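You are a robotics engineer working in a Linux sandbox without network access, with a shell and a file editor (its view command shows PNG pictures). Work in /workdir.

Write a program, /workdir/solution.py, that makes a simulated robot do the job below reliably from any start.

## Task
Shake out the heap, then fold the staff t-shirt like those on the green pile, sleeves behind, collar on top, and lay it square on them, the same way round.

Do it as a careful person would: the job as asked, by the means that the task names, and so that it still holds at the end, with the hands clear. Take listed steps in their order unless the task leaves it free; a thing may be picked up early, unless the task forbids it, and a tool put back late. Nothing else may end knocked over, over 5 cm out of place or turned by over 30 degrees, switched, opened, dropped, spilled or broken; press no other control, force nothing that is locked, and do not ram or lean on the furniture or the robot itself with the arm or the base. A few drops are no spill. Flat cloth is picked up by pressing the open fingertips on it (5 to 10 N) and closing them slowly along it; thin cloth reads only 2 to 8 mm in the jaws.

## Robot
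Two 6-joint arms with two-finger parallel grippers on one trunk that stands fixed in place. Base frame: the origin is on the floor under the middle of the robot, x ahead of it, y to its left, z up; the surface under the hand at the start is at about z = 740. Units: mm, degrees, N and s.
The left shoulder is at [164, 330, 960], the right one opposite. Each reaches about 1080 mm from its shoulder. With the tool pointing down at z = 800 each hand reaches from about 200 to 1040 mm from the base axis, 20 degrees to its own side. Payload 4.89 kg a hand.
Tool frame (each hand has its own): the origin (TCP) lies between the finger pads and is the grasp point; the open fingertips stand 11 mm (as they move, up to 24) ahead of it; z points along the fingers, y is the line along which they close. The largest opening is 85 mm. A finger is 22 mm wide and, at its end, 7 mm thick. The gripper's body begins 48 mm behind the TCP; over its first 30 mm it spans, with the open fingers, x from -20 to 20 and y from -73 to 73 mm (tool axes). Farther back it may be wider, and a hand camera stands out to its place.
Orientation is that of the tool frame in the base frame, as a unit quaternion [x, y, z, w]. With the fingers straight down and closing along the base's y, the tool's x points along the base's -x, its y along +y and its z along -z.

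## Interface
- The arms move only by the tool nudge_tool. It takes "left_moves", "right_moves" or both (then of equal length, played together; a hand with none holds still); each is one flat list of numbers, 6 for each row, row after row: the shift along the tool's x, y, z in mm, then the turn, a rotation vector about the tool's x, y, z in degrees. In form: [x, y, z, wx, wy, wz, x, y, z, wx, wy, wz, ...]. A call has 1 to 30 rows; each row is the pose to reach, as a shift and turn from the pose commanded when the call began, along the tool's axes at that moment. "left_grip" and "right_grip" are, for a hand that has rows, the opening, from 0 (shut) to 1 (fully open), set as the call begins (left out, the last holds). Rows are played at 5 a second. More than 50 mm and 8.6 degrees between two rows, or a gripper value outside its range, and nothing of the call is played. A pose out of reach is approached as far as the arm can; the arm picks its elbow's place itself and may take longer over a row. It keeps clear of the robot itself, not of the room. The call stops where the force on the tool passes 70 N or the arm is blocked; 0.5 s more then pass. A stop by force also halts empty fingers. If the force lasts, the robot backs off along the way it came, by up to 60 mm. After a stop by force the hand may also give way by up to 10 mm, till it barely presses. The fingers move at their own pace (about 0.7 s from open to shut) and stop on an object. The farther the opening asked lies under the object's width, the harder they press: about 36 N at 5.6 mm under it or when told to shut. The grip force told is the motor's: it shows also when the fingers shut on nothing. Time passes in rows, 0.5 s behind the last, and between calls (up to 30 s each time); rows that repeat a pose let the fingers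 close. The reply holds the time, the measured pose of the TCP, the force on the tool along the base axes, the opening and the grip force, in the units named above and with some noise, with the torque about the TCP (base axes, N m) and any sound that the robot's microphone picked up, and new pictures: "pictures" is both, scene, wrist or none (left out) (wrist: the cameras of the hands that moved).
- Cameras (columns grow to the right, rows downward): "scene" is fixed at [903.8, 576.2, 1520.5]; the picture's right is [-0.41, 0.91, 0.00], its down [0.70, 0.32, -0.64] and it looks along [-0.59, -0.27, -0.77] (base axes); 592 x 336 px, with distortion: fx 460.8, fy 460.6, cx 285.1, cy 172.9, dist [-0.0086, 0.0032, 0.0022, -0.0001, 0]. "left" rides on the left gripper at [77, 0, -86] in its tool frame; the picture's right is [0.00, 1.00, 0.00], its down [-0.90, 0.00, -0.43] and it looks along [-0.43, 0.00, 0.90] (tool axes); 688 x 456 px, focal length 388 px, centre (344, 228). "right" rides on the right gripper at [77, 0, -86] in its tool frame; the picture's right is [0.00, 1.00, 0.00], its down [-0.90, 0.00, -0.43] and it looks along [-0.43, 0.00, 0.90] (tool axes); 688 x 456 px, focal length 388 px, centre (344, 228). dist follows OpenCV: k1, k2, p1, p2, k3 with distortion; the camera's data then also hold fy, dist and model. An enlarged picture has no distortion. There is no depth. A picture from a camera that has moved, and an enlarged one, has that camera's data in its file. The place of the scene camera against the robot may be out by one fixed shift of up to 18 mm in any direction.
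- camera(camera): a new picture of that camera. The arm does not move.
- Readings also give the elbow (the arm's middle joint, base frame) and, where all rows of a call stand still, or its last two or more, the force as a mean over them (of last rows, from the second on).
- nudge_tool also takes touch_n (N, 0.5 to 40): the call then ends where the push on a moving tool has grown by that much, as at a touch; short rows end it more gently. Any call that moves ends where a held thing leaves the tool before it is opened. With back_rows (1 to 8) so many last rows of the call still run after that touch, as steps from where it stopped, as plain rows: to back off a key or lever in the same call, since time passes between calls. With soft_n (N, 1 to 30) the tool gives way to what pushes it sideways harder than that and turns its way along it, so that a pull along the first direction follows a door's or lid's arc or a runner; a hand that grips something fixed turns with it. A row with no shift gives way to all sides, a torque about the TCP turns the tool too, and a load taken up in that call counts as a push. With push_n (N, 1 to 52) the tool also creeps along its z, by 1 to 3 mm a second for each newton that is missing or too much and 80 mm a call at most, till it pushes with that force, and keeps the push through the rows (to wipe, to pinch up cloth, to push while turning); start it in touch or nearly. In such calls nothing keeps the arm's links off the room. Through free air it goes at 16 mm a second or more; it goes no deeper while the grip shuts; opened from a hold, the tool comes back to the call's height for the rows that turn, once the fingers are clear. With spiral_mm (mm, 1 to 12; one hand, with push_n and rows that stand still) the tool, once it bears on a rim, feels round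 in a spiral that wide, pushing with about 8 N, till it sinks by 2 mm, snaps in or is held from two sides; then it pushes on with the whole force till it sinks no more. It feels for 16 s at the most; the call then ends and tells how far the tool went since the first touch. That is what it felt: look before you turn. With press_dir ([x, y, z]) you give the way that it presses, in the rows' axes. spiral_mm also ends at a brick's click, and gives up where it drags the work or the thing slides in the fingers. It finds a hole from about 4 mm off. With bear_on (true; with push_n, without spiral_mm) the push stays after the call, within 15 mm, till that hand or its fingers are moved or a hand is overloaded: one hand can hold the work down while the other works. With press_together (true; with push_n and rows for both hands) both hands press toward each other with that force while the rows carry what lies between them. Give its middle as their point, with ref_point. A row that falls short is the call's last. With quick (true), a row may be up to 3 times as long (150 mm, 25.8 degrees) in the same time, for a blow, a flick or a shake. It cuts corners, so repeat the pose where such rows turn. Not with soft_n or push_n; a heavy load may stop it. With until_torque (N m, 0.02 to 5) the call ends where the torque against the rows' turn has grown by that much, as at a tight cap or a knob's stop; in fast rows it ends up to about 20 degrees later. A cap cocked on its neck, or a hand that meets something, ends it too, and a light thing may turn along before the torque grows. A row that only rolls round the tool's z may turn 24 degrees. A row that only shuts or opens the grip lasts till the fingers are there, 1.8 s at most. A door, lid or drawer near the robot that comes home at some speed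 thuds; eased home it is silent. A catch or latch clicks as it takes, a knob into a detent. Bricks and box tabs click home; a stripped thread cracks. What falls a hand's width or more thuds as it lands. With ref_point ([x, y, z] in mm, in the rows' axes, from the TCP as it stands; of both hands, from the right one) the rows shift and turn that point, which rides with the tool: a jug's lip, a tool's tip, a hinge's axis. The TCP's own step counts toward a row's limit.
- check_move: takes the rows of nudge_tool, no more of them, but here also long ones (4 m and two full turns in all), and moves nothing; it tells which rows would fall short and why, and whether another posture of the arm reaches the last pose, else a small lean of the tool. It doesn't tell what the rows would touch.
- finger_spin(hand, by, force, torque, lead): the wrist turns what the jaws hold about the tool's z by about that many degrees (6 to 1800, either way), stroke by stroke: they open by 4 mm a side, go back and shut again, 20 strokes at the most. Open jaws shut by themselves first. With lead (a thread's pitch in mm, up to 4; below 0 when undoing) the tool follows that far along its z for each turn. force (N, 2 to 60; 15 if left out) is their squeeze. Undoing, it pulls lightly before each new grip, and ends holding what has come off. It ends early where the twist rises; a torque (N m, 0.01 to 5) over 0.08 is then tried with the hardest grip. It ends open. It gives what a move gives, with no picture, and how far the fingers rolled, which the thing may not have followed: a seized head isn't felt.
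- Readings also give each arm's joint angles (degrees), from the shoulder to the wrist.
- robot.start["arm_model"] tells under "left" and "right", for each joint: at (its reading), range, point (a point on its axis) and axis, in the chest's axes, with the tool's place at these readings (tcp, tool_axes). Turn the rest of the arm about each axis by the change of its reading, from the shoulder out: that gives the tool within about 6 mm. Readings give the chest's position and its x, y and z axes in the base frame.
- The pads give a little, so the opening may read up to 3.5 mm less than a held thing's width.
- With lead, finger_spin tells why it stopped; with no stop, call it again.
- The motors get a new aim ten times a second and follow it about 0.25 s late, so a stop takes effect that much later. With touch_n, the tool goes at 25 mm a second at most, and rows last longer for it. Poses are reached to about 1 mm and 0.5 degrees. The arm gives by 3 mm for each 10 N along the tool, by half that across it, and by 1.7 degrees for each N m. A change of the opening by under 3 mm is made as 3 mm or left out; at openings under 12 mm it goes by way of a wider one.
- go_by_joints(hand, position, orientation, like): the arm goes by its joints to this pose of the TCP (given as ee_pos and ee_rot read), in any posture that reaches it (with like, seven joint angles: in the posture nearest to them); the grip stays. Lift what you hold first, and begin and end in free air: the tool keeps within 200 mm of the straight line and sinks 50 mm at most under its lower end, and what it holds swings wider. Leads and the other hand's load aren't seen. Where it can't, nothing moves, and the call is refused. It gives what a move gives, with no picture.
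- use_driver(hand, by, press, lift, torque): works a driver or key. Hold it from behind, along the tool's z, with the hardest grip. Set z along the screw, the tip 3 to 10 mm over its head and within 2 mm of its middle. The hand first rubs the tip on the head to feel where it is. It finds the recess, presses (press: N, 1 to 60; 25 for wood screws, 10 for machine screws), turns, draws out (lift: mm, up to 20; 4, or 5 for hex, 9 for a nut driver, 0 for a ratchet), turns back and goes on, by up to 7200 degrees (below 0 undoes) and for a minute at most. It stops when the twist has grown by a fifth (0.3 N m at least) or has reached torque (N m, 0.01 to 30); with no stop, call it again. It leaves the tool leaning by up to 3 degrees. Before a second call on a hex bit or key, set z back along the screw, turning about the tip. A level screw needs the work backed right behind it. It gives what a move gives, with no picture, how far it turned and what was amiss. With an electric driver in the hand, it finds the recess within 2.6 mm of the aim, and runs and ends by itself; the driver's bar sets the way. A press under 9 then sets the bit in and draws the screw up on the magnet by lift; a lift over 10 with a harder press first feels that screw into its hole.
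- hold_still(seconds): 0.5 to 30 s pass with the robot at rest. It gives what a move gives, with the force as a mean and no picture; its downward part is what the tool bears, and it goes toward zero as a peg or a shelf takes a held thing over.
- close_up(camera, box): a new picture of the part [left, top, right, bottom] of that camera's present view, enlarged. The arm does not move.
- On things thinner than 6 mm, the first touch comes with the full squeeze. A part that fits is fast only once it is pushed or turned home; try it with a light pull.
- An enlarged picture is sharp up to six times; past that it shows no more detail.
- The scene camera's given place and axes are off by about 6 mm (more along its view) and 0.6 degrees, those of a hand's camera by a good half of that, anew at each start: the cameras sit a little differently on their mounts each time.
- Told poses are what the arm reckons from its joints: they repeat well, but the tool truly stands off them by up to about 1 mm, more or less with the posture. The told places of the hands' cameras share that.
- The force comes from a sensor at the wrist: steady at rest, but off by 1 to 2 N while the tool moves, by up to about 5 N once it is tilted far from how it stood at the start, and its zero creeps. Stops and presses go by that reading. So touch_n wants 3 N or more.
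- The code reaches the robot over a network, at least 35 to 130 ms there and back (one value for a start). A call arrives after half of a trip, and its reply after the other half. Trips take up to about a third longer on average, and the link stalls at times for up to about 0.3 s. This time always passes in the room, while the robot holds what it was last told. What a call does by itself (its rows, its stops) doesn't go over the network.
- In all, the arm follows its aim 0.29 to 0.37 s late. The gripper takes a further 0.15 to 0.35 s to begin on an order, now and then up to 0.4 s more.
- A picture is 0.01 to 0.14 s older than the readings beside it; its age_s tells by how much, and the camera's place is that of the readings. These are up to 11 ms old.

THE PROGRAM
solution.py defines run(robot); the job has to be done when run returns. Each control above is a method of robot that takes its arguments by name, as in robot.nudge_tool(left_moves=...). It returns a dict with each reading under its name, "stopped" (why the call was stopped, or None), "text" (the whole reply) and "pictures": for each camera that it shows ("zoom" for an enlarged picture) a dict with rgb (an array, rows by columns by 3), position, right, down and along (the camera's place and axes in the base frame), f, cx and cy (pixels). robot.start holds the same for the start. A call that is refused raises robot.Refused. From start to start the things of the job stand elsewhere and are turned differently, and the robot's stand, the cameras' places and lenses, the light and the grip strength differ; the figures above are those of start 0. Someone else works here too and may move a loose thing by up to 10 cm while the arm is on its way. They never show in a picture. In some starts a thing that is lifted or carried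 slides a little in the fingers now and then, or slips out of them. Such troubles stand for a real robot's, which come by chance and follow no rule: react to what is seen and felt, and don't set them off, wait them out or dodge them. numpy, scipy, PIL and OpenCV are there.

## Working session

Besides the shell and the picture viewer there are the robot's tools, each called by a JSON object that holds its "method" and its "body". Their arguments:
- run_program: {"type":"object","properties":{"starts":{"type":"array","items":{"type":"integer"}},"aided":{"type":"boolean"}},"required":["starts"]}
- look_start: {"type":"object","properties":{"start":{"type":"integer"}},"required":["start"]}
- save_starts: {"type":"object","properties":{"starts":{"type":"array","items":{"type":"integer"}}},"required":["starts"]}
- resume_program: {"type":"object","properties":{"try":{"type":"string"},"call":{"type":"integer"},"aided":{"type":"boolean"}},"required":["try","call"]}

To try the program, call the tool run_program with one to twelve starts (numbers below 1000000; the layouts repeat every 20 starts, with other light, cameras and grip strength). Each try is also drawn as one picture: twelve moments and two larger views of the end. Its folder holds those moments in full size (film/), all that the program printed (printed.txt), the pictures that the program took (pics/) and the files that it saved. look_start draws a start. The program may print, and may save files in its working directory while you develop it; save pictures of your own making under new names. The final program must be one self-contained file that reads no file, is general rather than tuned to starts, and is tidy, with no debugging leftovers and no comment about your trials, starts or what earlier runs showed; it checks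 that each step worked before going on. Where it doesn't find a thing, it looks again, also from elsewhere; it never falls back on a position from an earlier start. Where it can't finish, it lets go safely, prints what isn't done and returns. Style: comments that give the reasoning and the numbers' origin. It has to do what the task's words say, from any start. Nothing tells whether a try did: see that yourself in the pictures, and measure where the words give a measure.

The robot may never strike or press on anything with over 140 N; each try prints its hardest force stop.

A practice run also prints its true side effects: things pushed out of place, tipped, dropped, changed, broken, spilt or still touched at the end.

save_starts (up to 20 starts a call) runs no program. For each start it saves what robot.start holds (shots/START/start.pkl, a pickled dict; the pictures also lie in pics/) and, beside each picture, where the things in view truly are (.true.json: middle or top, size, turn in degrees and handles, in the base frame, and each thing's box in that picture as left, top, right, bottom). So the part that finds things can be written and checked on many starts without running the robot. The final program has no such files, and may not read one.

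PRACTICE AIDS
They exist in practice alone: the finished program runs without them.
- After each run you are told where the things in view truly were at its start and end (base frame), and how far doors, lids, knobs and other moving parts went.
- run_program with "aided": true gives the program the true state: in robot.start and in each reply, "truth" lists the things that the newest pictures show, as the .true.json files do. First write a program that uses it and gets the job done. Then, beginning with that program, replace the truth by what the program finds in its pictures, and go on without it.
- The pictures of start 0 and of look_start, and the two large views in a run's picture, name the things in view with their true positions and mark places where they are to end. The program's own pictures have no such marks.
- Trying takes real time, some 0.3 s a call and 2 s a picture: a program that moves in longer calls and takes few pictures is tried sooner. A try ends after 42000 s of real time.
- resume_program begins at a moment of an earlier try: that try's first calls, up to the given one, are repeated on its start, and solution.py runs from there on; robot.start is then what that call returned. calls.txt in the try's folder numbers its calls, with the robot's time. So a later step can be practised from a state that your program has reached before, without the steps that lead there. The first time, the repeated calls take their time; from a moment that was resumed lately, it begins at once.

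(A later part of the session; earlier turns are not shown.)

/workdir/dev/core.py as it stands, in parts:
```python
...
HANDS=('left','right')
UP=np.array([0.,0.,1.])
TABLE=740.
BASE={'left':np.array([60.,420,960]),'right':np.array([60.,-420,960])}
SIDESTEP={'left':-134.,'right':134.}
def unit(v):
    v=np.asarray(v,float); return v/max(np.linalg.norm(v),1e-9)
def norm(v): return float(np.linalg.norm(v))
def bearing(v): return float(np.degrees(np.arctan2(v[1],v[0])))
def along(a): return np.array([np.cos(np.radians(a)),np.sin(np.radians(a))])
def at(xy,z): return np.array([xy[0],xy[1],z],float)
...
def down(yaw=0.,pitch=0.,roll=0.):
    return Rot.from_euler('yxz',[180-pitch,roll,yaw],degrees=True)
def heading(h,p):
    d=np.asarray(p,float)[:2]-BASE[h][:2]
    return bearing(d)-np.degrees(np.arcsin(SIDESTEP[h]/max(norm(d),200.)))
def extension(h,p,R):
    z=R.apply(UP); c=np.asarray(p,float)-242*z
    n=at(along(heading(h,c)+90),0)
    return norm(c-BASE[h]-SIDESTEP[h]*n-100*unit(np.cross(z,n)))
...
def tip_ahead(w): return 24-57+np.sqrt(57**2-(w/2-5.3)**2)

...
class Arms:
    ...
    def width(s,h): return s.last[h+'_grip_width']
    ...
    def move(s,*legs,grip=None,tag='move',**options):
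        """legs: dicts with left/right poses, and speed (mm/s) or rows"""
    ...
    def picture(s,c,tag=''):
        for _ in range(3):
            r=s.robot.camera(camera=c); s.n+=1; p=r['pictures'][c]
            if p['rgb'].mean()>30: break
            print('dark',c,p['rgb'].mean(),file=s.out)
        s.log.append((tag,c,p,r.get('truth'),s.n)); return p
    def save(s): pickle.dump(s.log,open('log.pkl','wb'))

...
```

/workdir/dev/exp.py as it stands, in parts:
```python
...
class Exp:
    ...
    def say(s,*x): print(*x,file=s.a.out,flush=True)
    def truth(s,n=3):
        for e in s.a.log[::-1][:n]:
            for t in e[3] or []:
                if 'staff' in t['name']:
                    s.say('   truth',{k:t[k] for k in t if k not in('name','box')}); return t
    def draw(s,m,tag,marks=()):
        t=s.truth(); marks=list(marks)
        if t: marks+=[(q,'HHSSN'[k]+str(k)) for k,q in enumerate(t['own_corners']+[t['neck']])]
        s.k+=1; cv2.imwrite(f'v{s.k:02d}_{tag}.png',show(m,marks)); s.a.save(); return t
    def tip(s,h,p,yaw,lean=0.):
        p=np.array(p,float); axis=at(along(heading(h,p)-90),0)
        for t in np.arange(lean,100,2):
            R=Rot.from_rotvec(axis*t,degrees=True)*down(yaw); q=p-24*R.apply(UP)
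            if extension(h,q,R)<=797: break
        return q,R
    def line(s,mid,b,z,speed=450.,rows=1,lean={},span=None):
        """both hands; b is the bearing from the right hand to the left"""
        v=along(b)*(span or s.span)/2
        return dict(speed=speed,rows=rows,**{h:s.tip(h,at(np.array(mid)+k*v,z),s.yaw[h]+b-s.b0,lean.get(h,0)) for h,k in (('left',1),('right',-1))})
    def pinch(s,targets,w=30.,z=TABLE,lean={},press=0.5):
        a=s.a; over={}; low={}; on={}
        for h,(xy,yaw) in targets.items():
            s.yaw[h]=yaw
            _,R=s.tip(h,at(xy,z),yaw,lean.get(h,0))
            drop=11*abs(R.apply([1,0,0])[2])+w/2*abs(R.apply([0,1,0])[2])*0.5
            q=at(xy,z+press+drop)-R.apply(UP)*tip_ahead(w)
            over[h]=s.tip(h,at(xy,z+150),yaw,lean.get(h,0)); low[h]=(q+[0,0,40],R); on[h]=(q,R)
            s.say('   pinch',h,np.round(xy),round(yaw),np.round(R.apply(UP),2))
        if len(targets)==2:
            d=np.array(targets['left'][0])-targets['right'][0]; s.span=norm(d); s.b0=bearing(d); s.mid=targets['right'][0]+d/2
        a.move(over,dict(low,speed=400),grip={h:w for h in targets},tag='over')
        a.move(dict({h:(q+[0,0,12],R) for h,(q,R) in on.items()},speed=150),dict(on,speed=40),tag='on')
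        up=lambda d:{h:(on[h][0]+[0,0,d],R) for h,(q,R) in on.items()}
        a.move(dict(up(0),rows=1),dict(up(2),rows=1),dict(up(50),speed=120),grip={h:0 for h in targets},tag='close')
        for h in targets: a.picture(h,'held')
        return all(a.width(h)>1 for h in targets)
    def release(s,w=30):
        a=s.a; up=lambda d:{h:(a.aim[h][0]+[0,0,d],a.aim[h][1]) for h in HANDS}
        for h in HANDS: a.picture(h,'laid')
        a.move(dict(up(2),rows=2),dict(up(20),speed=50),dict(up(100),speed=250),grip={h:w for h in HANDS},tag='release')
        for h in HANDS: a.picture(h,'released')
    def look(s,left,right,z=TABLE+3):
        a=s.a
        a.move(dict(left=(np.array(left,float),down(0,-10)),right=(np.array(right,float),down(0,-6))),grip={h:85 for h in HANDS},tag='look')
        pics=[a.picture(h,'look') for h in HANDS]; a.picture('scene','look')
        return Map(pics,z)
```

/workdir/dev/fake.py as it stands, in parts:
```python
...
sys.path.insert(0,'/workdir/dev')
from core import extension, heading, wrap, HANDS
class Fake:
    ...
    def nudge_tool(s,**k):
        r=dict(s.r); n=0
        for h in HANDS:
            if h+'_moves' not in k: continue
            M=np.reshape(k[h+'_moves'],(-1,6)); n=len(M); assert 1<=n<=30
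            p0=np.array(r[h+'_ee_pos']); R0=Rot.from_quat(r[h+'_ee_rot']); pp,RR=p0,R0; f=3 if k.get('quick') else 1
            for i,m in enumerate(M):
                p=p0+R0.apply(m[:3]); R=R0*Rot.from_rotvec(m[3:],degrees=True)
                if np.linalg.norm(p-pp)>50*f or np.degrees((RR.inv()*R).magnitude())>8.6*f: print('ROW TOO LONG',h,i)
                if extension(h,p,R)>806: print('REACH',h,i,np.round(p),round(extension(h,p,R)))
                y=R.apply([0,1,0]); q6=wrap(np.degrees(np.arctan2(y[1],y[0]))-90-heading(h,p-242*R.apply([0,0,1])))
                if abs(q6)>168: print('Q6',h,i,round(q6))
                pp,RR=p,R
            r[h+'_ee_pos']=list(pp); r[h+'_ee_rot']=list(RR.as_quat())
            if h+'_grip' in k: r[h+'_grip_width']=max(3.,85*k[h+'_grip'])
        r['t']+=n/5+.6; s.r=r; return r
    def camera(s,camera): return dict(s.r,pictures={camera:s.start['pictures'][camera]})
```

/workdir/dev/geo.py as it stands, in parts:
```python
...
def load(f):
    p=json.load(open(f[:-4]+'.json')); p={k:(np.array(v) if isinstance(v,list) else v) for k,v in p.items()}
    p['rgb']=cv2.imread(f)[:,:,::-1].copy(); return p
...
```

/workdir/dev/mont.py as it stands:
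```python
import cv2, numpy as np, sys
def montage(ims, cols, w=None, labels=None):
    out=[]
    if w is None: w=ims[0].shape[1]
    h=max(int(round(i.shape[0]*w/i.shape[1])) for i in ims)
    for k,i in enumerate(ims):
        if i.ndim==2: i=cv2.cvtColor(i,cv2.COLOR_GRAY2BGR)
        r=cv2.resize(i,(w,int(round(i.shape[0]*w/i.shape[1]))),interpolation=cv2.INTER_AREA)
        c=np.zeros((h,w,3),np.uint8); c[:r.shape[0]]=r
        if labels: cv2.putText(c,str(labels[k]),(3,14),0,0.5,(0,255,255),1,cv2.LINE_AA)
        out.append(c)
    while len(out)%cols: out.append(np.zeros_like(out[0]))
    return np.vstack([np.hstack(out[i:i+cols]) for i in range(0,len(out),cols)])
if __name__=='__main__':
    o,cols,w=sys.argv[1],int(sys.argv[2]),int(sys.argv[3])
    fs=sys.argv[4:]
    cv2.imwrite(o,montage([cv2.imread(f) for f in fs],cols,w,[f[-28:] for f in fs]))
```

View /tmp/a.png

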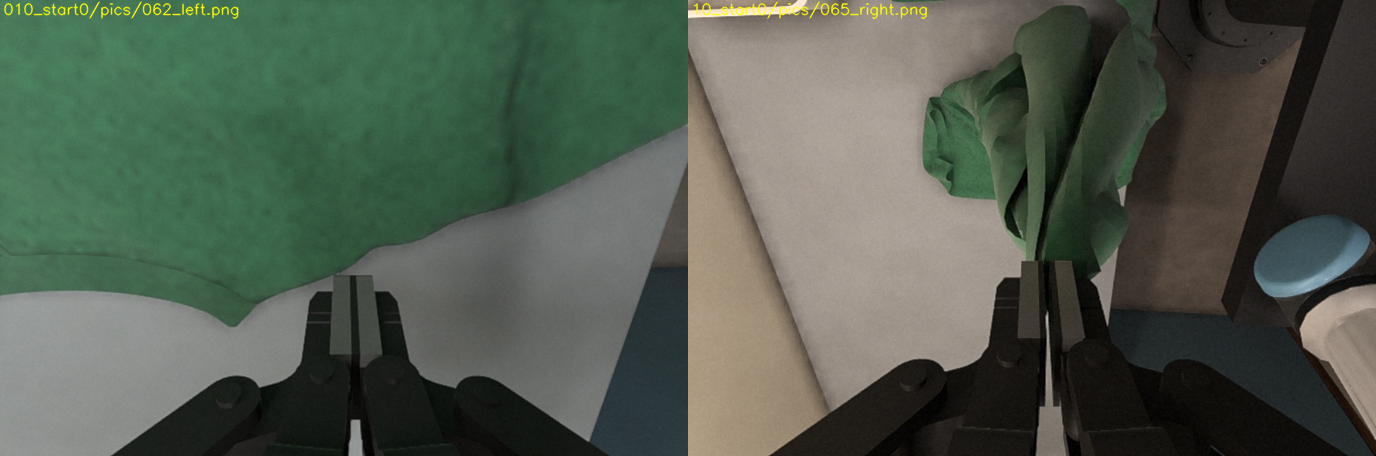

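```bash
cd /workdir; cat >> dev/core.py <<'E'

# ---------------------------------------------------------------- arm shape
def links(h,p,R):
    """capsules (a, b, radius) of one arm"""
    z=R.apply(UP); c=np.asarray(p,float)-242*z
    f=at(along(heading(h,c)),0); side=np.sign(SIDESTEP[h]); n=np.cross(UP,f)
    w2=c-100*unit(np.cross(z,n)); w1=w2-SIDESTEP[h]*n
    d=w1-BASE[h]; L=min(norm(d),816.); e=unit(d)
    a=(425**2-392**2+L*L)/(2*L); elbow=BASE[h]+a*e+np.sqrt(max(425**2-a*a,0))*np.cross(e,n)
    o=138*side*n
    return [(BASE[h]+o,elbow+o,55),(elbow+o,elbow,60),(elbow,w1,42),(w1,w2,42),(w2,c,42),(c-20*z,p-70*z,45),(p-70*z,p+10*z,22),(p-86*z,p+R.apply([77,0,-86]),25)]
def gap(left,right):
    t=np.linspace(0,1,9)[:,None]
    A,B=[(np.concatenate([a+t*(b-a) for a,b,_ in L]),np.repeat([r for *_,r in L],9)) for L in (links('left',*left),links('right',*right))]
    return float((np.linalg.norm(A[0][:,None]-B[0][None],axis=2)-A[1][:,None]-B[1][None]).min())
E
python - <<'E'
import sys,pickle; sys.path.insert(0,'/workdir/dev')
from core import *
s=pickle.load(open('shots/0/start.pkl','rb'))
for h in HANDS:
    print([np.round(a) for a,b,r in links(h,np.array(s[h+'_ee_pos']),Rot.from_quat(s[h+'_ee_rot']))], s[h+'_elbow'])
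print(gap((np.array([781,409,1026.]),down()),(np.array([417,260,994.]),down())))
print(gap((np.array([781,409,1026.]),down()),(np.array([417,265,986.]),down())))
print(gap((np.array([676,400,763.]),down()),(np.array([463,389,766.]),Rot.from_rotvec(at(along(55-90),0)*20,degrees=True)*down())))
print(gap((np.array([874,400,763.]),down()),(np.array([417,416,766.]),down())))
E
cat > solution.py <<'E'
import sys, os
sys.path.insert(0,'/workdir/dev')
from exp import *
def run(robot):
    s=Exp(robot); a=s.a; rng=np.random.default_rng(int(os.getcwd().split('start')[-1])); out=[]
    a.move(dict(left=(np.array([550.,600,1150]),down()),right=(np.array([500.,-100,1150]),down())))
    while len(out)<220:
        y=rng.uniform(-250,480); z=rng.uniform(950,1350); near='right' if rng.random()<.7 else 'left'
        xn=rng.uniform(320,520); xf=xn+rng.uniform(150,480); ps={}
        for h in HANDS:
            p=[xn if h==near else xf,y+rng.uniform(-60,60)+(60 if h=='left' else -60),z]
            ps[h]=s.tip(h,p,rng.uniform(-100,100),rng.choice([0,0,15,30,45]))
        if any(extension(h,*ps[h])>800 or norm((ps[h][0]-242*ps[h][1].apply(UP)-BASE[h])[:2])<260 for h in HANDS): continue
        if not -25<gap(ps['left'],ps['right'])<45: continue
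        args={}; path=[]
        for h in HANDS:
            p0,R0=a.aim[h]; p,R=ps[h]; d=R0.inv().apply(p-p0); w=(R0.inv()*R).as_rotvec(degrees=True)
            ks=[.2,.4,.6,.7,.8,.85,.9,.95,1.]
            args[h+'_moves']=[float(v) for k in ks for v in (*(k*d),*(k*w))]
            path.append([(p0+k*(p-p0),R0*Rot.from_rotvec(k*w,degrees=True)) for k in ks])
        try: t=robot.check_move(**args)['text']
        except robot.Refused as e: t='REFUSED '+str(e)
        out.append((path,t))
    pickle.dump(out,open('chk.pkl','wb'))
E
```

```text
[array([164., 330., 960.]), array([ 102.,  258., 1374.]), array([  -2.,  348., 1374.]), array([ 246.,  635., 1275.]), array([ 347.,  547., 1275.]), array([ 413.,  623., 1295.]), array([ 413.,  623., 1103.]), array([ 413.,  623., 1119.])] [2.9, 344.1, 1374.1]
[array([ -25., -311.,  960.]), array([  83., -228., 1363.]), array([ 167., -337., 1363.]), array([ 472., -101., 1293.]), array([ 390.,    5., 1293.]), array([ 469.,   67., 1313.]), array([ 469.,   67., 1121.]), array([ 469.,   67., 1137.])] [163.0, -331.0, 1362.9]
42.80960513314528
44.65788070306962
82.53705759485734
19.23922735198805
```

{"method": "run_program", "body": {"starts": [0], "aided": true}}

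```text
start 0: the program ran to its end; ended at 13 s after 221 calls; force stops 0; side effects: none; picture: runs/011_start0/film.png
truly, at the start (base frame, mm): green staff t-shirt middle [607.0, 362.0, 784.0], its own corners (two of the hem, then the upper outer ends) [[513.0, 354.0, 744.0], [618.0, 381.0, 742.0], [527.0, 237.0, 752.0], [538.0, 422.0, 741.0]], the middle of its top edge [716.0, 331.0, 745.0], 12% lying open; folded green t-shirt middle [585.0, -94.0, 769.0], turned -89.0 degrees; folded green t-shirt middle [591.0, -102.0, 749.0], turned -91.0 degrees
truly, at the end (base frame, mm): green staff t-shirt middle [607.0, 362.0, 784.0], its own corners (two of the hem, then the upper outer ends) [[513.0, 354.0, 744.0], [618.0, 381.0, 742.0], [527.0, 237.0, 752.0], [538.0, 422.0, 741.0]], the middle of its top edge [716.0, 331.0, 745.0], 12% lying open; folded green t-shirt middle [585.0, -94.0, 769.0], turned -89.0 degrees; folded green t-shirt middle [591.0, -102.0, 749.0], turned -91.0 degrees
```

```bash
cd /workdir; cat > /tmp/t.py <<'E'
import sys,pickle,re; sys.path.insert(0,'/workdir/dev')
from core import *
import collections
D=pickle.load(open('runs/011_start0/chk.pkl','rb'))
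print(D[0][1][:700]); print(D[3][1][:700])
print(collections.Counter(re.sub(r'[\d.]+','#',m) for _,t in D for m in re.findall(r'row \d+: ([^;)]*)',t)))
E
python /tmp/t.py
```

```text
every row is in reach
every row is in reach
Counter({'the arm would meet the other arm': 194})
```

```bash
cd /workdir; cat > /tmp/t.py <<'E'
import sys,pickle,re; sys.path.insert(0,'/workdir/dev')
from core import *
D=pickle.load(open('runs/011_start0/chk.pkl','rb'))
print([t for _,t in D if 'meet' in t][:2])
t=np.linspace(0,1,13)[:,None]
def pairs(l,r):
    A,B=links('left',*l),links('right',*r)
    return np.array([[np.linalg.norm((a+t*(b-a))[:,None]-(c+t*(d-c))[None],axis=2).min() for c,d,_ in B] for a,b,_ in A])
X=[];Y=[]
for path,txt in D:
    m=re.findall(r'\(row (\d+):',txt); first=min(map(int,m)) if m else 99
    for k in range(9):
        if k+1<first: X.append(pairs(path[0][k],path[1][k]));Y.append(0)
        elif k+1==first: X.append(pairs(path[0][k],path[1][k]));Y.append(1)
X=np.array(X);Y=np.array(Y); pickle.dump((X,Y),open('/tmp/xy.pkl','wb'))
r=np.array([55,60,42,42,42,45,22,25.])
def G(r): return (X-r[:,None]-r[None]).reshape(len(X),-1).min(1)
g=G(r); print(np.percentile(g[Y==0],[0,1,5,10]),np.percentile(g[Y==1],[0,10,50,90,100]))
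def loss(r):
    g=G(r); return np.sum(np.logaddexp(0,np.where(Y==1,g,-g)/3))+1e-3*np.sum((r-r0)**2)
r0=r+12
o=optimize.minimize(loss,r0,method='Powell'); print(o.x.round(),o.fun); g=G(o.x); print(np.percentile(g[Y==0],[0,1,5,10]),np.percentile(g[Y==1],[0,10,50,90,100]))
for i in np.argsort(-g*Y)[:6]: print(g[i].round(),np.unravel_index(np.argmin(X[i]-o.x[:,None]-o.x[None]),(8,8)))
E
python /tmp/t.py
```

```text
['left hand would fall short: row 9 (row 9: the arm would meet the other arm; short by 18.0 mm and 3.0 degrees; another posture of the arm reaches the last pose)\nright hand would fall short: row 9 (row 9: the arm would meet the other arm; short by 8.0 mm and 2.0 degrees; another posture of the arm reaches the last pose)', 'left hand would fall short: row 9 (row 9: the arm would meet the other arm; short by 11.0 mm and 2.0 degrees; another posture of the arm reaches the last pose)\nright hand would fall short: row 8, 9 (row 8: the arm would meet the other arm; short by 12.0 mm and 2.0 degrees; another posture of the arm reaches the last pose)']
[-23.32418629   8.74098213  27.10870317  38.79727955] [-19.82711229  -0.61447838  20.85168172  41.84458623  63.88694932]
[86. 72. 54. 51. 45. 50. 33. 13.] 315.7891717831125
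[-54.36100011  -7.05974514   9.7481129   19.90193722] [-41.13465298 -20.9368249   -5.22885718  15.20880599  32.8501355 ]
33.0 (np.int64(0), np.int64(5))
33.0 (np.int64(3), np.int64(5))
31.0 (np.int64(3), np.int64(5))
29.0 (np.int64(3), np.int64(5))
28.0 (np.int64(0), np.int64(5))
26.0 (np.int64(0), np.int64(7))
```

```bash
cd /workdir; cat > /tmp/t.py <<'E'
import sys,pickle,re; sys.path.insert(0,'/workdir/dev')
from core import *
D=pickle.load(open('runs/011_start0/chk.pkl','rb'))
def pts(h,p,R):
    z=R.apply(UP); c=p-242*z
    f=at(along(heading(h,c)),0); side=np.sign(SIDESTEP[h]); n=np.cross(UP,f)
    g=unit(np.cross(z,n)); w2=c-100*g; w1=w2-SIDESTEP[h]*n
    d=w1-BASE[h]; L=min(norm(d),816.); e=unit(d)
    a=(425**2-392**2+L*L)/(2*L); elbow=BASE[h]+a*e+np.sqrt(max(425**2-a*a,0))*np.cross(e,n)
    return np.array([BASE[h],elbow,w1,w2,c,p,side*n,g,z,R.apply([1,0,0]),R.apply([0,1,0])])
S=[];Y=[]
for path,txt in D:
    m=re.findall(r'\(row (\d+):',txt); first=min(map(int,m)) if m else 99
    for k in range(9):
        if k+1<=first and gap(path[0][k],path[1][k])<90: S.append([pts('left',*path[0][k]),pts('right',*path[1][k])]); Y.append(int(k+1==first))
S=np.array(S);Y=np.array(Y); print(len(Y),Y.sum())
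def caps(P,q):
    B,E,W1,W2,C,T,n,g,z,x,y=[P[:,i] for i in range(11)]
    return [(B+138*n,E+138*n,q[0]),(E+q[1]*n,E,q[2]),(E,W1,q[3]),(W1,W2+q[4]*n,q[5]),(W2-q[6]*g,C,q[7]),(C-q[8]*z,T-100*z,q[9]),(T-70*z-q[10]*y,T-70*z+q[10]*y,q[11]),(T-50*z,T,q[12]),(T-q[13]*z+q[14]*x,T-86*z+q[14]*x,q[15])]
t=np.linspace(0,1,7)[None,:,None]
def G(q,arg=False):
    A,B=[(np.concatenate([a[:,None]+t*(b-a)[:,None] for a,b,_ in L],1).astype(np.float32),np.repeat([r for *_,r in L],7)) for L in (caps(S[:,0],q),caps(S[:,1],q))]
    d=np.sqrt(np.maximum((A[0]**2).sum(2)[:,:,None]+(B[0]**2).sum(2)[:,None]-2*A[0]@B[0].transpose(0,2,1),0))-A[1][:,None]-B[1][None]
    d=d.reshape(len(Y),-1)
    return np.array(np.unravel_index(d.argmin(1),(63,63))).T//7 if arg else d.min(1)
q0=np.array([70,140,70,50,20,50,30,50,20,50,30,30,25,90,70,25.])
def loss(q):
    g=G(q); return np.sum(np.minimum(np.logaddexp(0,np.where(Y==1,g,-g)/3),6))+1e-3*np.sum((q-q0)**2)
o=optimize.minimize(loss,q0,method='Powell',options=dict(maxfev=2500,xtol=.3)); print(o.x.round(),o.fun); g=G(o.x); print(np.percentile(g[Y==0],[0,1,5,10]),np.percentile(g[Y==1],[0,10,50,90,100]))
a=G(o.x,1)
print([(round(g[i]),a[i].tolist()) for i in np.argsort(-g*Y)[:8]]); print([(round(g[i]),a[i].tolist()) for i in np.argsort(g*(1-Y))[:8]])
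E
time python /tmp/t.py
```

```text
775 113
[ 87. 140.  70.  50. -20.  70.  13.  38.  42.  40.  55.  15.  40. 127.
  68.  15.] 203.67868415280705
[-55.95670715 -11.19965713  -0.56539565   6.1855228 ] [-32.43765446 -18.72081442  -4.92540707  10.01072998  27.55769333]
[(28, [0, 6]), (23, [0, 8]), (22, [0, 8]), (18, [0, 8]), (17, [0, 5]), (13, [3, 6]), (13, [0, 6]), (12, [3, 6])]
[(-56, [0, 6]), (-41, [0, 6]), (-38, [0, 6]), (-28, [3, 5]), (-15, [0, 6]), (-14, [3, 6]), (-12, [0, 6]), (-11, [0, 6])]
real	0m51.396s
user	0m39.555s
sys	0m11.988s
```

```bash
cd /workdir; python - <<'E'
import re
s=open('dev/core.py').read()
s=s.replace("elbow+o,55),(elbow+o,elbow,60),(elbow,w1,42),(w1,w2,42),(w2,c,42),(c-20*z,p-70*z,45),(p-70*z,p+10*z,22),(p-86*z,p+R.apply([77,0,-86]),25)","elbow+o,86),(elbow+o,elbow,72),(elbow,w1,54),(w1,w2,54),(w2,c,48),(c-20*z,p-70*z,50),(p-70*z,p+10*z,33),(p-86*z,p+R.apply([77,0,-86]),20)")
open('dev/core.py','w').write(s)
E
cat > /tmp/t.py <<'E'
import sys; sys.path.insert(0,'/workdir/dev')
from core import *
def pose(h,xy,yaw,pitch,roll,z=740):
    R=down(yaw,pitch,roll); return at(xy,z)-24*R.apply(UP),R
def best(l,r,z=740):
    out=[]
    opt={}
    for h,xy in (('left',l),('right',r)):
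        opt[h]=[(p,ro,yaw,pose(h,xy,yaw,p,ro,z)) for yaw in ((0,20,40) if h=='right' else (0,)) for p in (0,15,30) for ro in ((0,12) if h=='right' else (0,-12)) if extension(h,*pose(h,xy,yaw,p,ro,z))<803]
    for a in opt['left']:
        for b in opt['right']: out.append((round(gap(a[3],b[3])),a[:3],b[:3]))
    return max(out) if out else None
for x0,yp in [(470,61),(420,26),(370,56),(370,184),(320,34),(270,19),(270,-74)]:
    print(x0,yp,[best((x0+470,yp+d),(x0+20,yp+d)) for d in (340,410)])
E
python /tmp/t.py
```

```text
470 61 [(43, (30, -12, 0), (0, 12, 40)), (28, (30, 0, 0), (15, 12, 40))]
420 26 [(49, (30, -12, 0), (0, 12, 40)), (31, (30, 0, 0), (0, 12, 20))]
370 56 [(33, (15, 0, 0), (0, 12, 40)), (17, (15, 0, 0), (0, 12, 20))]
370 184 [(3, (15, 0, 0), (30, 12, 40)), None]
320 34 [(24, (15, 0, 0), (0, 12, 40)), (11, (15, 0, 0), (0, 12, 40))]
270 19 [(9, (15, 0, 0), (0, 12, 40)), (-12, (15, 0, 0), (0, 12, 40))]
270 -74 [(44, (15, 0, 0), (30, 12, 40)), (19, (15, 0, 0), (0, 12, 40))]
```

```bash
cd /workdir; python - <<'E'
s=open('dev/exp.py').read()
a=s.index("    def pinch("); b=s.index("    def release(")
s=s[:a]+'''    def pinch(s,targets,w=44.,z=TABLE,press=0.5):
        a=s.a; over={}; low={}; on={}
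        for h,(xy,yaw) in targets.items():
            s.yaw[h]=yaw
            for pitch in sorted(range(-32,33,2),key=abs):
                R=down(yaw,pitch); q=at(xy,z+press+11*abs(np.sin(np.radians(pitch))))-R.apply(UP)*tip_ahead(w)
                if extension(h,q+[0,0,40],R)<=800: break
            over[h]=(q+[0,0,100],R); low[h]=(q+[0,0,40],R); on[h]=(q,R)
            s.say('   pinch',h,np.round(xy),round(yaw),pitch)
        if len(targets)==2:
            d=np.array(targets['left'][0])-targets['right'][0]; s.span=norm(d); s.b0=bearing(d); s.mid=targets['right'][0]+d/2
        a.move(over,dict(low,speed=400),grip={h:w for h in targets},tag='over')
        assert all(norm(a.pose(h)[0]-low[h][0])<15 for h in targets),'not there'
        a.move(dict({h:(q+[0,0,12],R) for h,(q,R) in on.items()},speed=150),dict(on,speed=40),tag='on')
        up=lambda d:{h:(on[h][0]+[0,0,d],R) for h,(q,R) in on.items()}
        a.move(dict(up(1.5),rows=2),dict(up(0),rows=2),dict(up(3),rows=2),dict(up(50),speed=120),grip={h:0 for h in targets},tag='close')
        for h in targets: a.picture(h,'held')
        assert all(a.width(h)>1 for h in targets),'missed'
'''+s[b:]
open('dev/exp.py','w').write(s)
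s=open('dev/fake.py').read()
s=s.replace("import extension,","import gap, extension,").replace("r=dict(s.r); n=0","r=dict(s.r); n=0; P={h:[(np.array(r[h+'_ee_pos']),Rot.from_quat(r[h+'_ee_rot']))]*30 for h in HANDS}")
s=s.replace("pp,RR=p,R\n","pp,RR=p,R; P[h][i]=(p,R)\n").replace("        r['t']+=","        g=[gap(P['left'][i],P['right'][i]) for i in range(n)]\n        if min(g)<30: print('GAP',round(min(g)),'row',np.argmin(g),'t',round(r['t'],1))\n        r['t']+=")
open('dev/fake.py','w').write(s)
E
cat > solution.py <<'E'
import sys, os
sys.path.insert(0,'/workdir/dev')
from exp import *
x0=370.; yp=56.
def test(s):
    a=s.a; A=np.array
    a.move(dict(left=(A([470.,300,1150]),down(20)),right=(A([600.,-100,1150]),down(70))),tag='pre')
    s.pinch({'right':(A([822.,112]),135),'left':(A([440.,143]),45)})
    s.b0%=360; s.span=452; yc=yp+230+226
    a.move(s.line(s.mid+[-30,60],170,TABLE+350,span=400),s.line([x0+110,yc-60],115,TABLE+660),s.line([x0-45,yc],90,TABLE+640),s.line([x0-45,yc],90,TABLE+640,rows=2),tag='hang')
    for c in ('left','right','scene'): a.picture(c,'hang')
    s.truth(); end=A([x0+560,yp+60+218]); b=76; v=along(b-90)
    a.move(s.line([x0-45,yc],90,TABLE+200),s.line(end-450*v,b,TABLE+70,300),s.line(end-20*v,b,TABLE+35,300),s.line(end,b,TABLE+14,100),tag='drag')
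    s.release(40)
    t=s.draw(s.look([470,620,1330],[450,60,1300]),'long')
    mid=end-287*v
    if t: mid=mid+along(b)*((A(t['neck'][:2])-end)@along(b))*0.45
    s.pinch({'right':(mid-228*along(b),b),'left':(mid+228*along(b),b)})
    s.span+=4; yc=yp+150+228
    a.move(s.line([x0+100,yc],85,TABLE+380),s.line([x0-45,yc],90,TABLE+380),s.line([x0-45,yc],90,TABLE+380,rows=2),tag='hang')
    for c in ('left','right','scene'): a.picture(c,'hang')
    xf=x0+365
    a.move(s.line([x0-45,yc],90,TABLE+120),s.line([x0+60,yc],90,TABLE+50,300),s.line([xf-20,yc],90,TABLE+30,300),s.line([xf,yc],90,TABLE+10,100),tag='drag')
    s.release(30)
    s.draw(s.look([470,560,1330],[450,30,1300]),'hem')
    s.pinch({'right':(A([xf-272,yc-143]),-12),'left':(A([xf-14,yc-143]),-164)})
    s.span+=4; zp=779.; xm=399+18+s.span/2; yL=49-6; yR=49-286
    a.move(s.line(s.mid+[0,-30],10,TABLE+300,lean={'right':14}),s.line([xm,180],35,zp+540,lean={'right':14}),s.line([xm,110],90,zp+540,lean={'right':10,'left':10}),s.line([xm,yR+222],150,zp+530,lean={'left':20}),
           s.line([xm,yR+222],180,zp+520,lean={'left':26}),s.line([xm,yR+222],180,zp+520,lean={'left':26},rows=4),tag='hang')
    for c in ('left','right','scene'): a.picture(c,'hang')
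    s.truth()
    a.move(s.line([xm,yR+230],180,zp+500,200,lean={'left':26}),s.line([xm,yR],180,zp+290,250,lean={'left':26}),tag='dip')
    for c in ('left','right','scene'): a.picture(c,'dip')
    a.move(s.line([xm,yR+150],180,zp+190,250,lean={'left':14}),s.line([xm,yL],180,zp+45,200),s.line([xm,yL],180,zp+16,100),tag='lay')
    s.release(30)
    s.draw(s.look([470,350,1330],[480,-94,1250],790),'final')
def run(robot):
    s=Exp(robot)
    try: test(s)
    finally: s.a.save()
E
cd /tmp/fk; python -c "
import sys; sys.path[:0]=['/workdir','/workdir/dev']
import solution, fake
f=fake.Fake(); s=solution.Exp(f); s.a.move(dict(left=(solution.np.array([522.,436,1329]),solution.down(0,-10)),right=s.park)); solution.test(s); print(open('log.txt').read())
" | grep -v "\['')*\]" | sed 's/F\[[^]]*\]//g' | cut -c1-170
```

```text
REACH right 3 [830. 104. 865.] 869
REACH right 4 [830. 104. 805.] 861
REACH right 0 [830. 104. 777.] 859
REACH right 1 [830. 104. 771.] 859
REACH right 2 [830. 104. 765.] 859
REACH right 0 [830. 104. 765.] 859
REACH right 1 [830. 104. 766.] 859
REACH right 2 [830. 104. 765.] 859
REACH right 3 [830. 104. 765.] 859
REACH right 4 [830. 104. 766.] 859
REACH right 5 [830. 104. 768.] 859
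REACH right 6 [830. 104. 791.] 860
REACH right 7 [830. 104. 815.] 862
REACH right 0 [820. 115. 889.] 828
GAP 9 row 2 t 11.4
[1 move] t=1.4 real=0 l:[522, 436, 1329]  w85.3 r:[430, -200, 1250]  w85.3
[2 pre] t=2.8 real=0 l:[470, 300, 1150]  w85.3 r:[600, -100, 1150]  w85.3
   pinch right [822. 112.] 135 32
   pinch left [440. 143.] 45 0
[3 over] t=4.4 real=0 l:[440, 143, 802]  w44.00000000000001 r:[830, 104, 805]  w44.00000000000001
[4 on] t=5.6 real=0 l:[440, 143, 762]  w44.00000000000001 r:[830, 104, 765]  w44.00000000000001
[5 close] t=7.8 real=0 l:[440, 143, 812]  w3.0 r:[830, 104, 815]  w3.0
[8 hang] t=11.4 real=0 l:[325, 738, 1404]  w3.0 r:[319, 276, 1401]  w3.0
[12 drag] t=16.0 real=0 l:[981, 552, 778]  w3.0 r:[869, 112, 777]  w3.0
[15 release] t=17.8 real=0 l:[981, 552, 878]  w40.0 r:[869, 112, 877]  w40.0
[18 look] t=19.6 real=0 l:[470, 620, 1330]  w85.0 r:[450, 60, 1300]  w85.0
   pinch right [596. 182.] 76 0
   pinch left [707. 625.] 76 0
[22 over] t=21.4 real=0 l:[707, 625, 802]  w44.00000000000001 r:[596, 182, 802]  w44.00000000000001
[23 on] t=22.6 real=0 l:[707, 625, 762]  w44.00000000000001 r:[596, 182, 762]  w44.00000000000001
[24 close] t=24.8 real=0 l:[707, 625, 812]  w3.0 r:[596, 182, 812]  w3.0
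[27 hang] t=27.2 real=0 l:[325, 664, 1144]  w3.0 r:[325, 204, 1144]  w3.0
[31 drag] t=30.4 real=0 l:[735, 664, 774]  w3.0 r:[734, 203, 774]  w3.0
[34 release] t=32.2 real=0 l:[735, 664, 874]  w30.000000000000004 r:[734, 203, 874]  w30.000000000000004
[37 look] t=33.8 real=0 l:[470, 560, 1330]  w85.0 r:[450, 30, 1300]  w85.0
   pinch right [463. 291.] -12 0
   pinch left [721. 291.] -164 0
[41 over] t=36.2 real=1 l:[721, 291, 802]  w44.00000000000001 r:[463, 291, 802]  w44.00000000000001
[42 on] t=37.4 real=1 l:[721, 291, 762]  w44.00000000000001 r:[463, 291, 762]  w44.00000000000001
[43 close] t=39.6 real=1 l:[721, 291, 812]  w3.0 r:[463, 291, 812]  w3.0
[46 hang] t=44.0 real=1 l:[409, -9, 1321]  w3.0 r:[673, -18, 1322]  w3.0
[50 dip] t=46.2 real=1 l:[410, -229, 1091]  w3.0 r:[679, -237, 1093]  w3.0
[54 lay] t=49.0 real=1 l:[417, 43, 819]  w3.0 r:[679, 43, 819]  w3.0
[57 release] t=50.8 real=1 l:[417, 43, 919]  w30.000000000000004 r:[679, 43, 919]  w30.000000000000004
[60 look] t=53.0 real=1 l:[470, 350, 1330]  w85.0 r:[480, -94, 1250]  w85.0
```

```bash
cd /workdir; sed -i "s/(A(\[822.,112\]),135)/(A([822.,112]),80)/; s/yc=yp+230+226/yc=yp+165+226/; s/end=A(\[x0+560,yp+60+218\]); b=76/end=A([x0+560,yp+80+222]); b=81/" solution.py; cat > dev/fk.sh <<'E'
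cd /tmp/fk; python -c "
import sys; sys.path[:0]=['/workdir','/workdir/dev']
import solution, fake
f=fake.Fake(); s=solution.Exp(f); s.a.move(dict(left=(solution.np.array([522.,436,1329]),solution.down(0,-10)),right=s.park)); solution.test(s); print(open('log.txt').read())
" | grep -v "\['')*\]" | sed 's/F\[[^]]*\]//g' | cut -c1-170 | grep -v '^\['
E
sh dev/fk.sh
```

```text
GAP 4 row 1 t 11.4
REACH left 5 [964. 581. 878.] 806
   pinch right [822. 112.] 80 8
   pinch left [440. 143.] 45 0
   pinch right [611. 178.] 81 0
   pinch left [682. 628.] 81 0
   pinch right [463. 291.] -12 0
   pinch left [721. 291.] -164 0
```

{"method": "resume_program", "body": {"try": "006_start0", "call": 44, "aided": true}}

```text
start 0: the program crashed; ended at 102 s after 25 calls; force stops 0; side effects: staff tee on the floor; picture: runs/012_start0/film.png
truly, at the start (base frame, mm): green staff t-shirt middle [607.0, 362.0, 784.0], its own corners (two of the hem, then the upper outer ends) [[513.0, 354.0, 744.0], [618.0, 381.0, 742.0], [527.0, 237.0, 752.0], [538.0, 422.0, 741.0]], the middle of its top edge [716.0, 331.0, 745.0], 12% lying open; folded green t-shirt middle [585.0, -94.0, 769.0], turned -89.0 degrees; folded green t-shirt middle [591.0, -102.0, 749.0], turned -91.0 degrees
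truly, at the end (base frame, mm): folded green t-shirt middle [585.0, -94.0, 769.0], turned -89.0 degrees; folded green t-shirt middle [591.0, -102.0, 749.0], turned -91.0 degrees; laundry tub middle [919.0, -91.0, 790.0], turned -88.0 degrees
Traceback (most recent call last):
  File "solution.py", line 39, in run
    try: test(s)
         ~~~~^^^
  File "solution.py", line 18, in test
    s.pinch({'right':(mid-228*along(b),b),'left':(mid+228*along(b),b)})
    ~~~~~~~^^^^^^^^^^^^^^^^^^^^^^^^^^^^^^^^^^^^^^^^^^^^^^^^^^^^^^^^^^^^
  File "/workdir/dev/exp.py", line 50, in pinch
    assert all(a.width(h)>1 for h in targets),'missed'
           ~~~^^^^^^^^^^^^^^^^^^^^^^^^^^^^^^^
AssertionError: missed
```

```bash
cd /workdir; cut -c1-330 runs/012_start0/log.txt
```

```text
[1 pre] t=73.3 real=11 l:[469, 300, 1150] F[0.2, -0.1, -0.1] w84.7 r:[600, -100, 1150] F[0.3, 0.3, -0.4] w84.7
   pinch right [822. 112.] 80 8
   pinch left [440. 143.] 45 0
[2 over] t=76.0 real=24 l:[441, 141, 804] F[0.8, 0.1, 0.2] w44.7 r:[819, 106, 802] F[0.4, 0.5, -0.4] w44.7
[3 on] t=77.2 real=66 l:[440, 141, 764] F[0.4, -0.1, 1.5] w44.7 r:[820, 105, 767] F[-1.1, -0.9, 7.8] w44.7
[4 close] t=84.3 real=312 l:[440, 141, 813] F[0.8, 0.5, -1.0] w4.1 r:[820, 106, 812] F[-0.9, 1.0, -1.0] w4.9
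[7 hang] t=88.1 real=407 l:[320, 673, 1402] F[0.1, -4.0, -1.5] w4.3 r:[316, 215, 1401] F[-0.7, 4.0, -1.1] w4.9
   truth {'centre': [319.0, 433.0, 1053.0], 'corners': [[370.0, 172.0, 849.0], [336.0, 690.0, 826.0], [252.0, 693.0, 854.0], [315.0, 197.0, 923.0]], 'top_z': 1403.0, 'own_corners': [[303.0, 221.0, 1392.0], [327.0, 668.0, 1393.0], [278.0, 680.0, 842.0], [314.0, 229.0, 859.0]], 'lies_open': 0.1, 'neck': [317.0, 415.0, 743.0]}
[11 drag] t=89.1 real=438 l:[320, 671, 1314] F[0.5, -4.5, -0.7] w4.3 r:[316, 215, 1325] F[-1.1, 4.3, -1.4] w4.9
     ['right hand out of reach, approached as far as the arm can: row 1 (row 1: the arm would meet the other arm; short by 11.0 mm and 1.0 degrees)']
[14 release] t=91.4 real=498 l:[321, 671, 1415] F[0.4, 0.1, 0.1] w40.3 r:[317, 214, 1405] F[-0.6, 0.4, -0.4] w40.0
     ['right hand out of reach, approached as far as the arm can: row 6 (row 6: joint 3 at its end (1 is at the shoulder); short by 19.0 mm and 0.0 degrees)']
[17 look] t=93.8 real=510 l:[471, 621, 1330] F[0.3, -0.1, 0.3] w85.3 r:[449, 62, 1300] F[0.1, 0.8, -0.4] w84.7
   truth {'centre': [315.0, 539.0, 23.0], 'corners': [[398.0, 401.0, 22.0], [384.0, 773.0, 8.0], [179.0, 652.0, 14.0], [248.0, 387.0, 2.0]], 'top_z': 87.0, 'own_corners': [[341.0, 379.0, 45.0], [198.0, 635.0, 8.0], [362.0, 760.0, 8.0], [347.0, 400.0, 26.0]], 'lies_open': 0.22, 'neck': [348.0, 569.0, 26.0]}
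   pinch right [619. 230.] 81 0
   pinch left [690. 680.] 81 0
[21 over] t=97.0 real=519 l:[692, 680, 803] F[0.3, 0.3, -0.4] w44.4 r:[618, 233, 802] F[-0.2, 1.0, -0.2] w44.1
[22 on] t=99.1 real=522 l:[692, 680, 763] F[0.4, 0.3, 0.2] w44.4 r:[618, 233, 762] F[-0.8, 0.1, 2.7] w44.1
[23 close] t=102.2 real=530 l:[692, 680, 813] F[0.1, 0.3, -0.2] w0.0 r:[618, 232, 810] F[-0.6, 0.0, -1.1] w0.0
```

View /workdir/runs/012_start0/film.png

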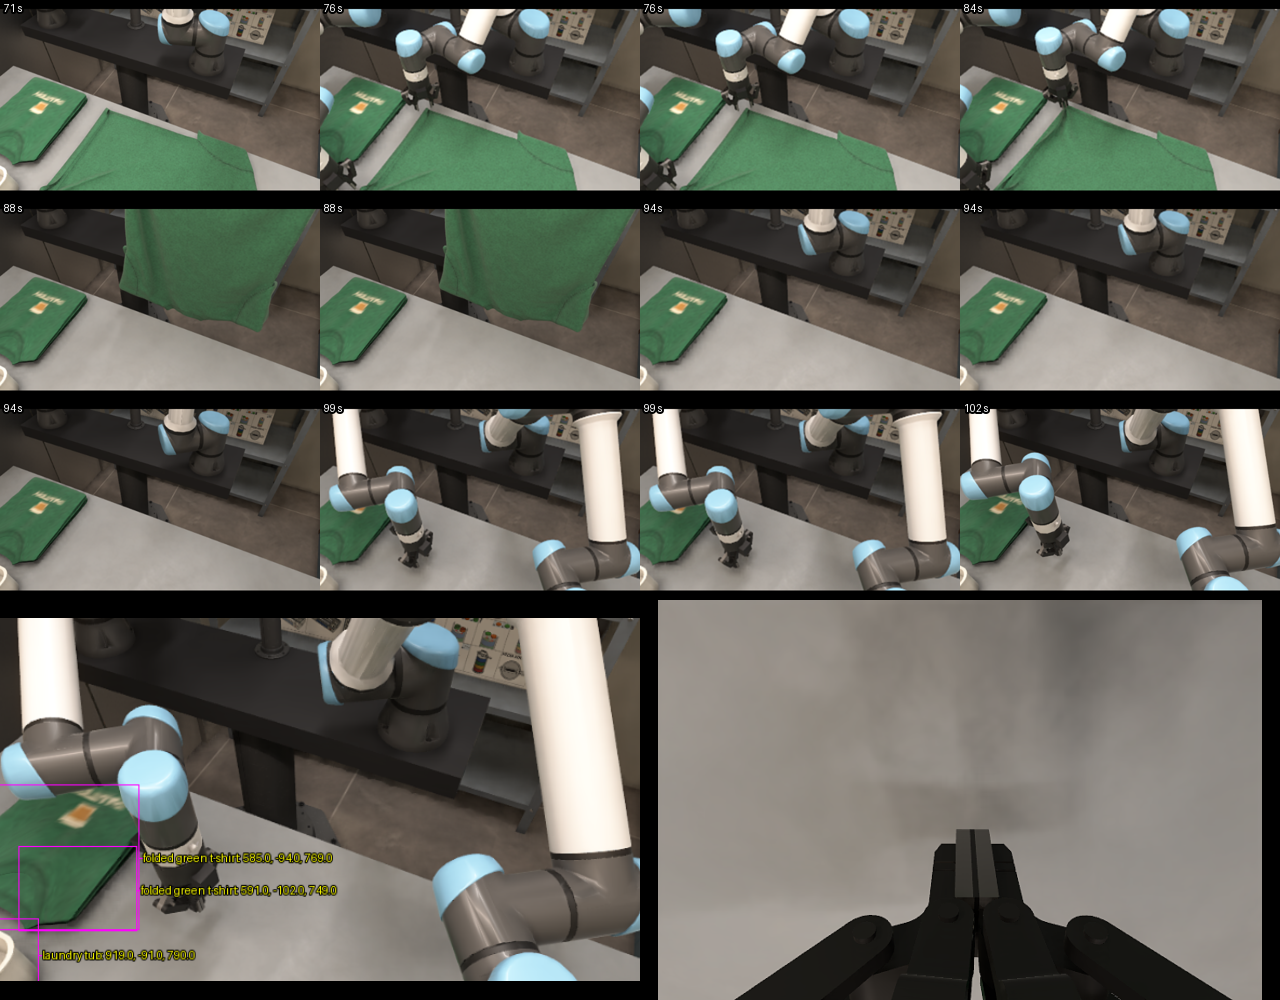

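```bash
cd /workdir; cat > /tmp/t.py <<'E'
import sys; sys.path.insert(0,'/workdir/dev')
from core import *
t=np.linspace(0,1,13)[:,None]
def pairs(l,r):
    A,B=links('left',*l),links('right',*r)
    return np.array([[np.linalg.norm((a+t*(b-a))[:,None]-(c+t*(d-c))[None],axis=2).min()-r1-r2 for c,d,r2 in B] for a,b,r1 in A])
for z in (1400,1314,1200,1100,1000,950):
    l=(np.array([320,671,z]),down(-45)); r=(np.array([316,215,z]),down(-10))
    P=pairs(l,r); print(z,P.min().round(),np.unravel_index(P.argmin(),P.shape),np.round(links('left',*l)[1][:2]).tolist(),np.round(links('right',*r)[1][:2]).tolist())
E
python /tmp/t.py; grep -B3 -A25 '"position"' runs/012_start0/pics/064_right.json | head -5; ls runs/012_start0/pics | grep png | tr '\n' ' '; python dev/mont.py /tmp/a.png 3 620 $(ls runs/012_start0/pics/*.png | sed -n 2,6p)
```

```text
1400 49.0 (np.int64(0), np.int64(7)) [[162.0, 311.0, 1381.0], [37.0, 368.0, 1381.0]] [[86.0, -129.0, 1298.0], [201.0, -205.0, 1298.0]]
1314 3.0 (np.int64(0), np.int64(7)) [[141.0, 263.0, 1371.0], [15.0, 320.0, 1371.0]] [[98.0, -111.0, 1280.0], [213.0, -186.0, 1280.0]]
1200 1.0 (np.int64(0), np.int64(7)) [[125.0, 229.0, 1359.0], [-1.0, 286.0, 1359.0]] [[51.0, -183.0, 1338.0], [166.0, -258.0, 1338.0]]
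1100 -0.0 (np.int64(0), np.int64(7)) [[122.0, 221.0, 1355.0], [-4.0, 278.0, 1355.0]] [[43.0, -194.0, 1345.0], [158.0, -270.0, 1345.0]]
1000 13.0 (np.int64(0), np.int64(7)) [[129.0, 238.0, 1362.0], [4.0, 295.0, 1362.0]] [[50.0, -184.0, 1339.0], [165.0, -260.0, 1339.0]]
950 24.0 (np.int64(0), np.int64(7)) [[139.0, 259.0, 1369.0], [13.0, 316.0, 1369.0]] [[57.0, -173.0, 1332.0], [173.0, -248.0, 1332.0]]
056_left.png 063_right.png 064_left.png 066_left.png 067_right.png 068_scene.png 070_left.png 071_right.png 073_left.png 074_right.png 077_left.png 078_right.png 079_scene.png 084_right.png 085_left.png grep: runs/012_start0/pics/064_right.json: No such file or directory
```

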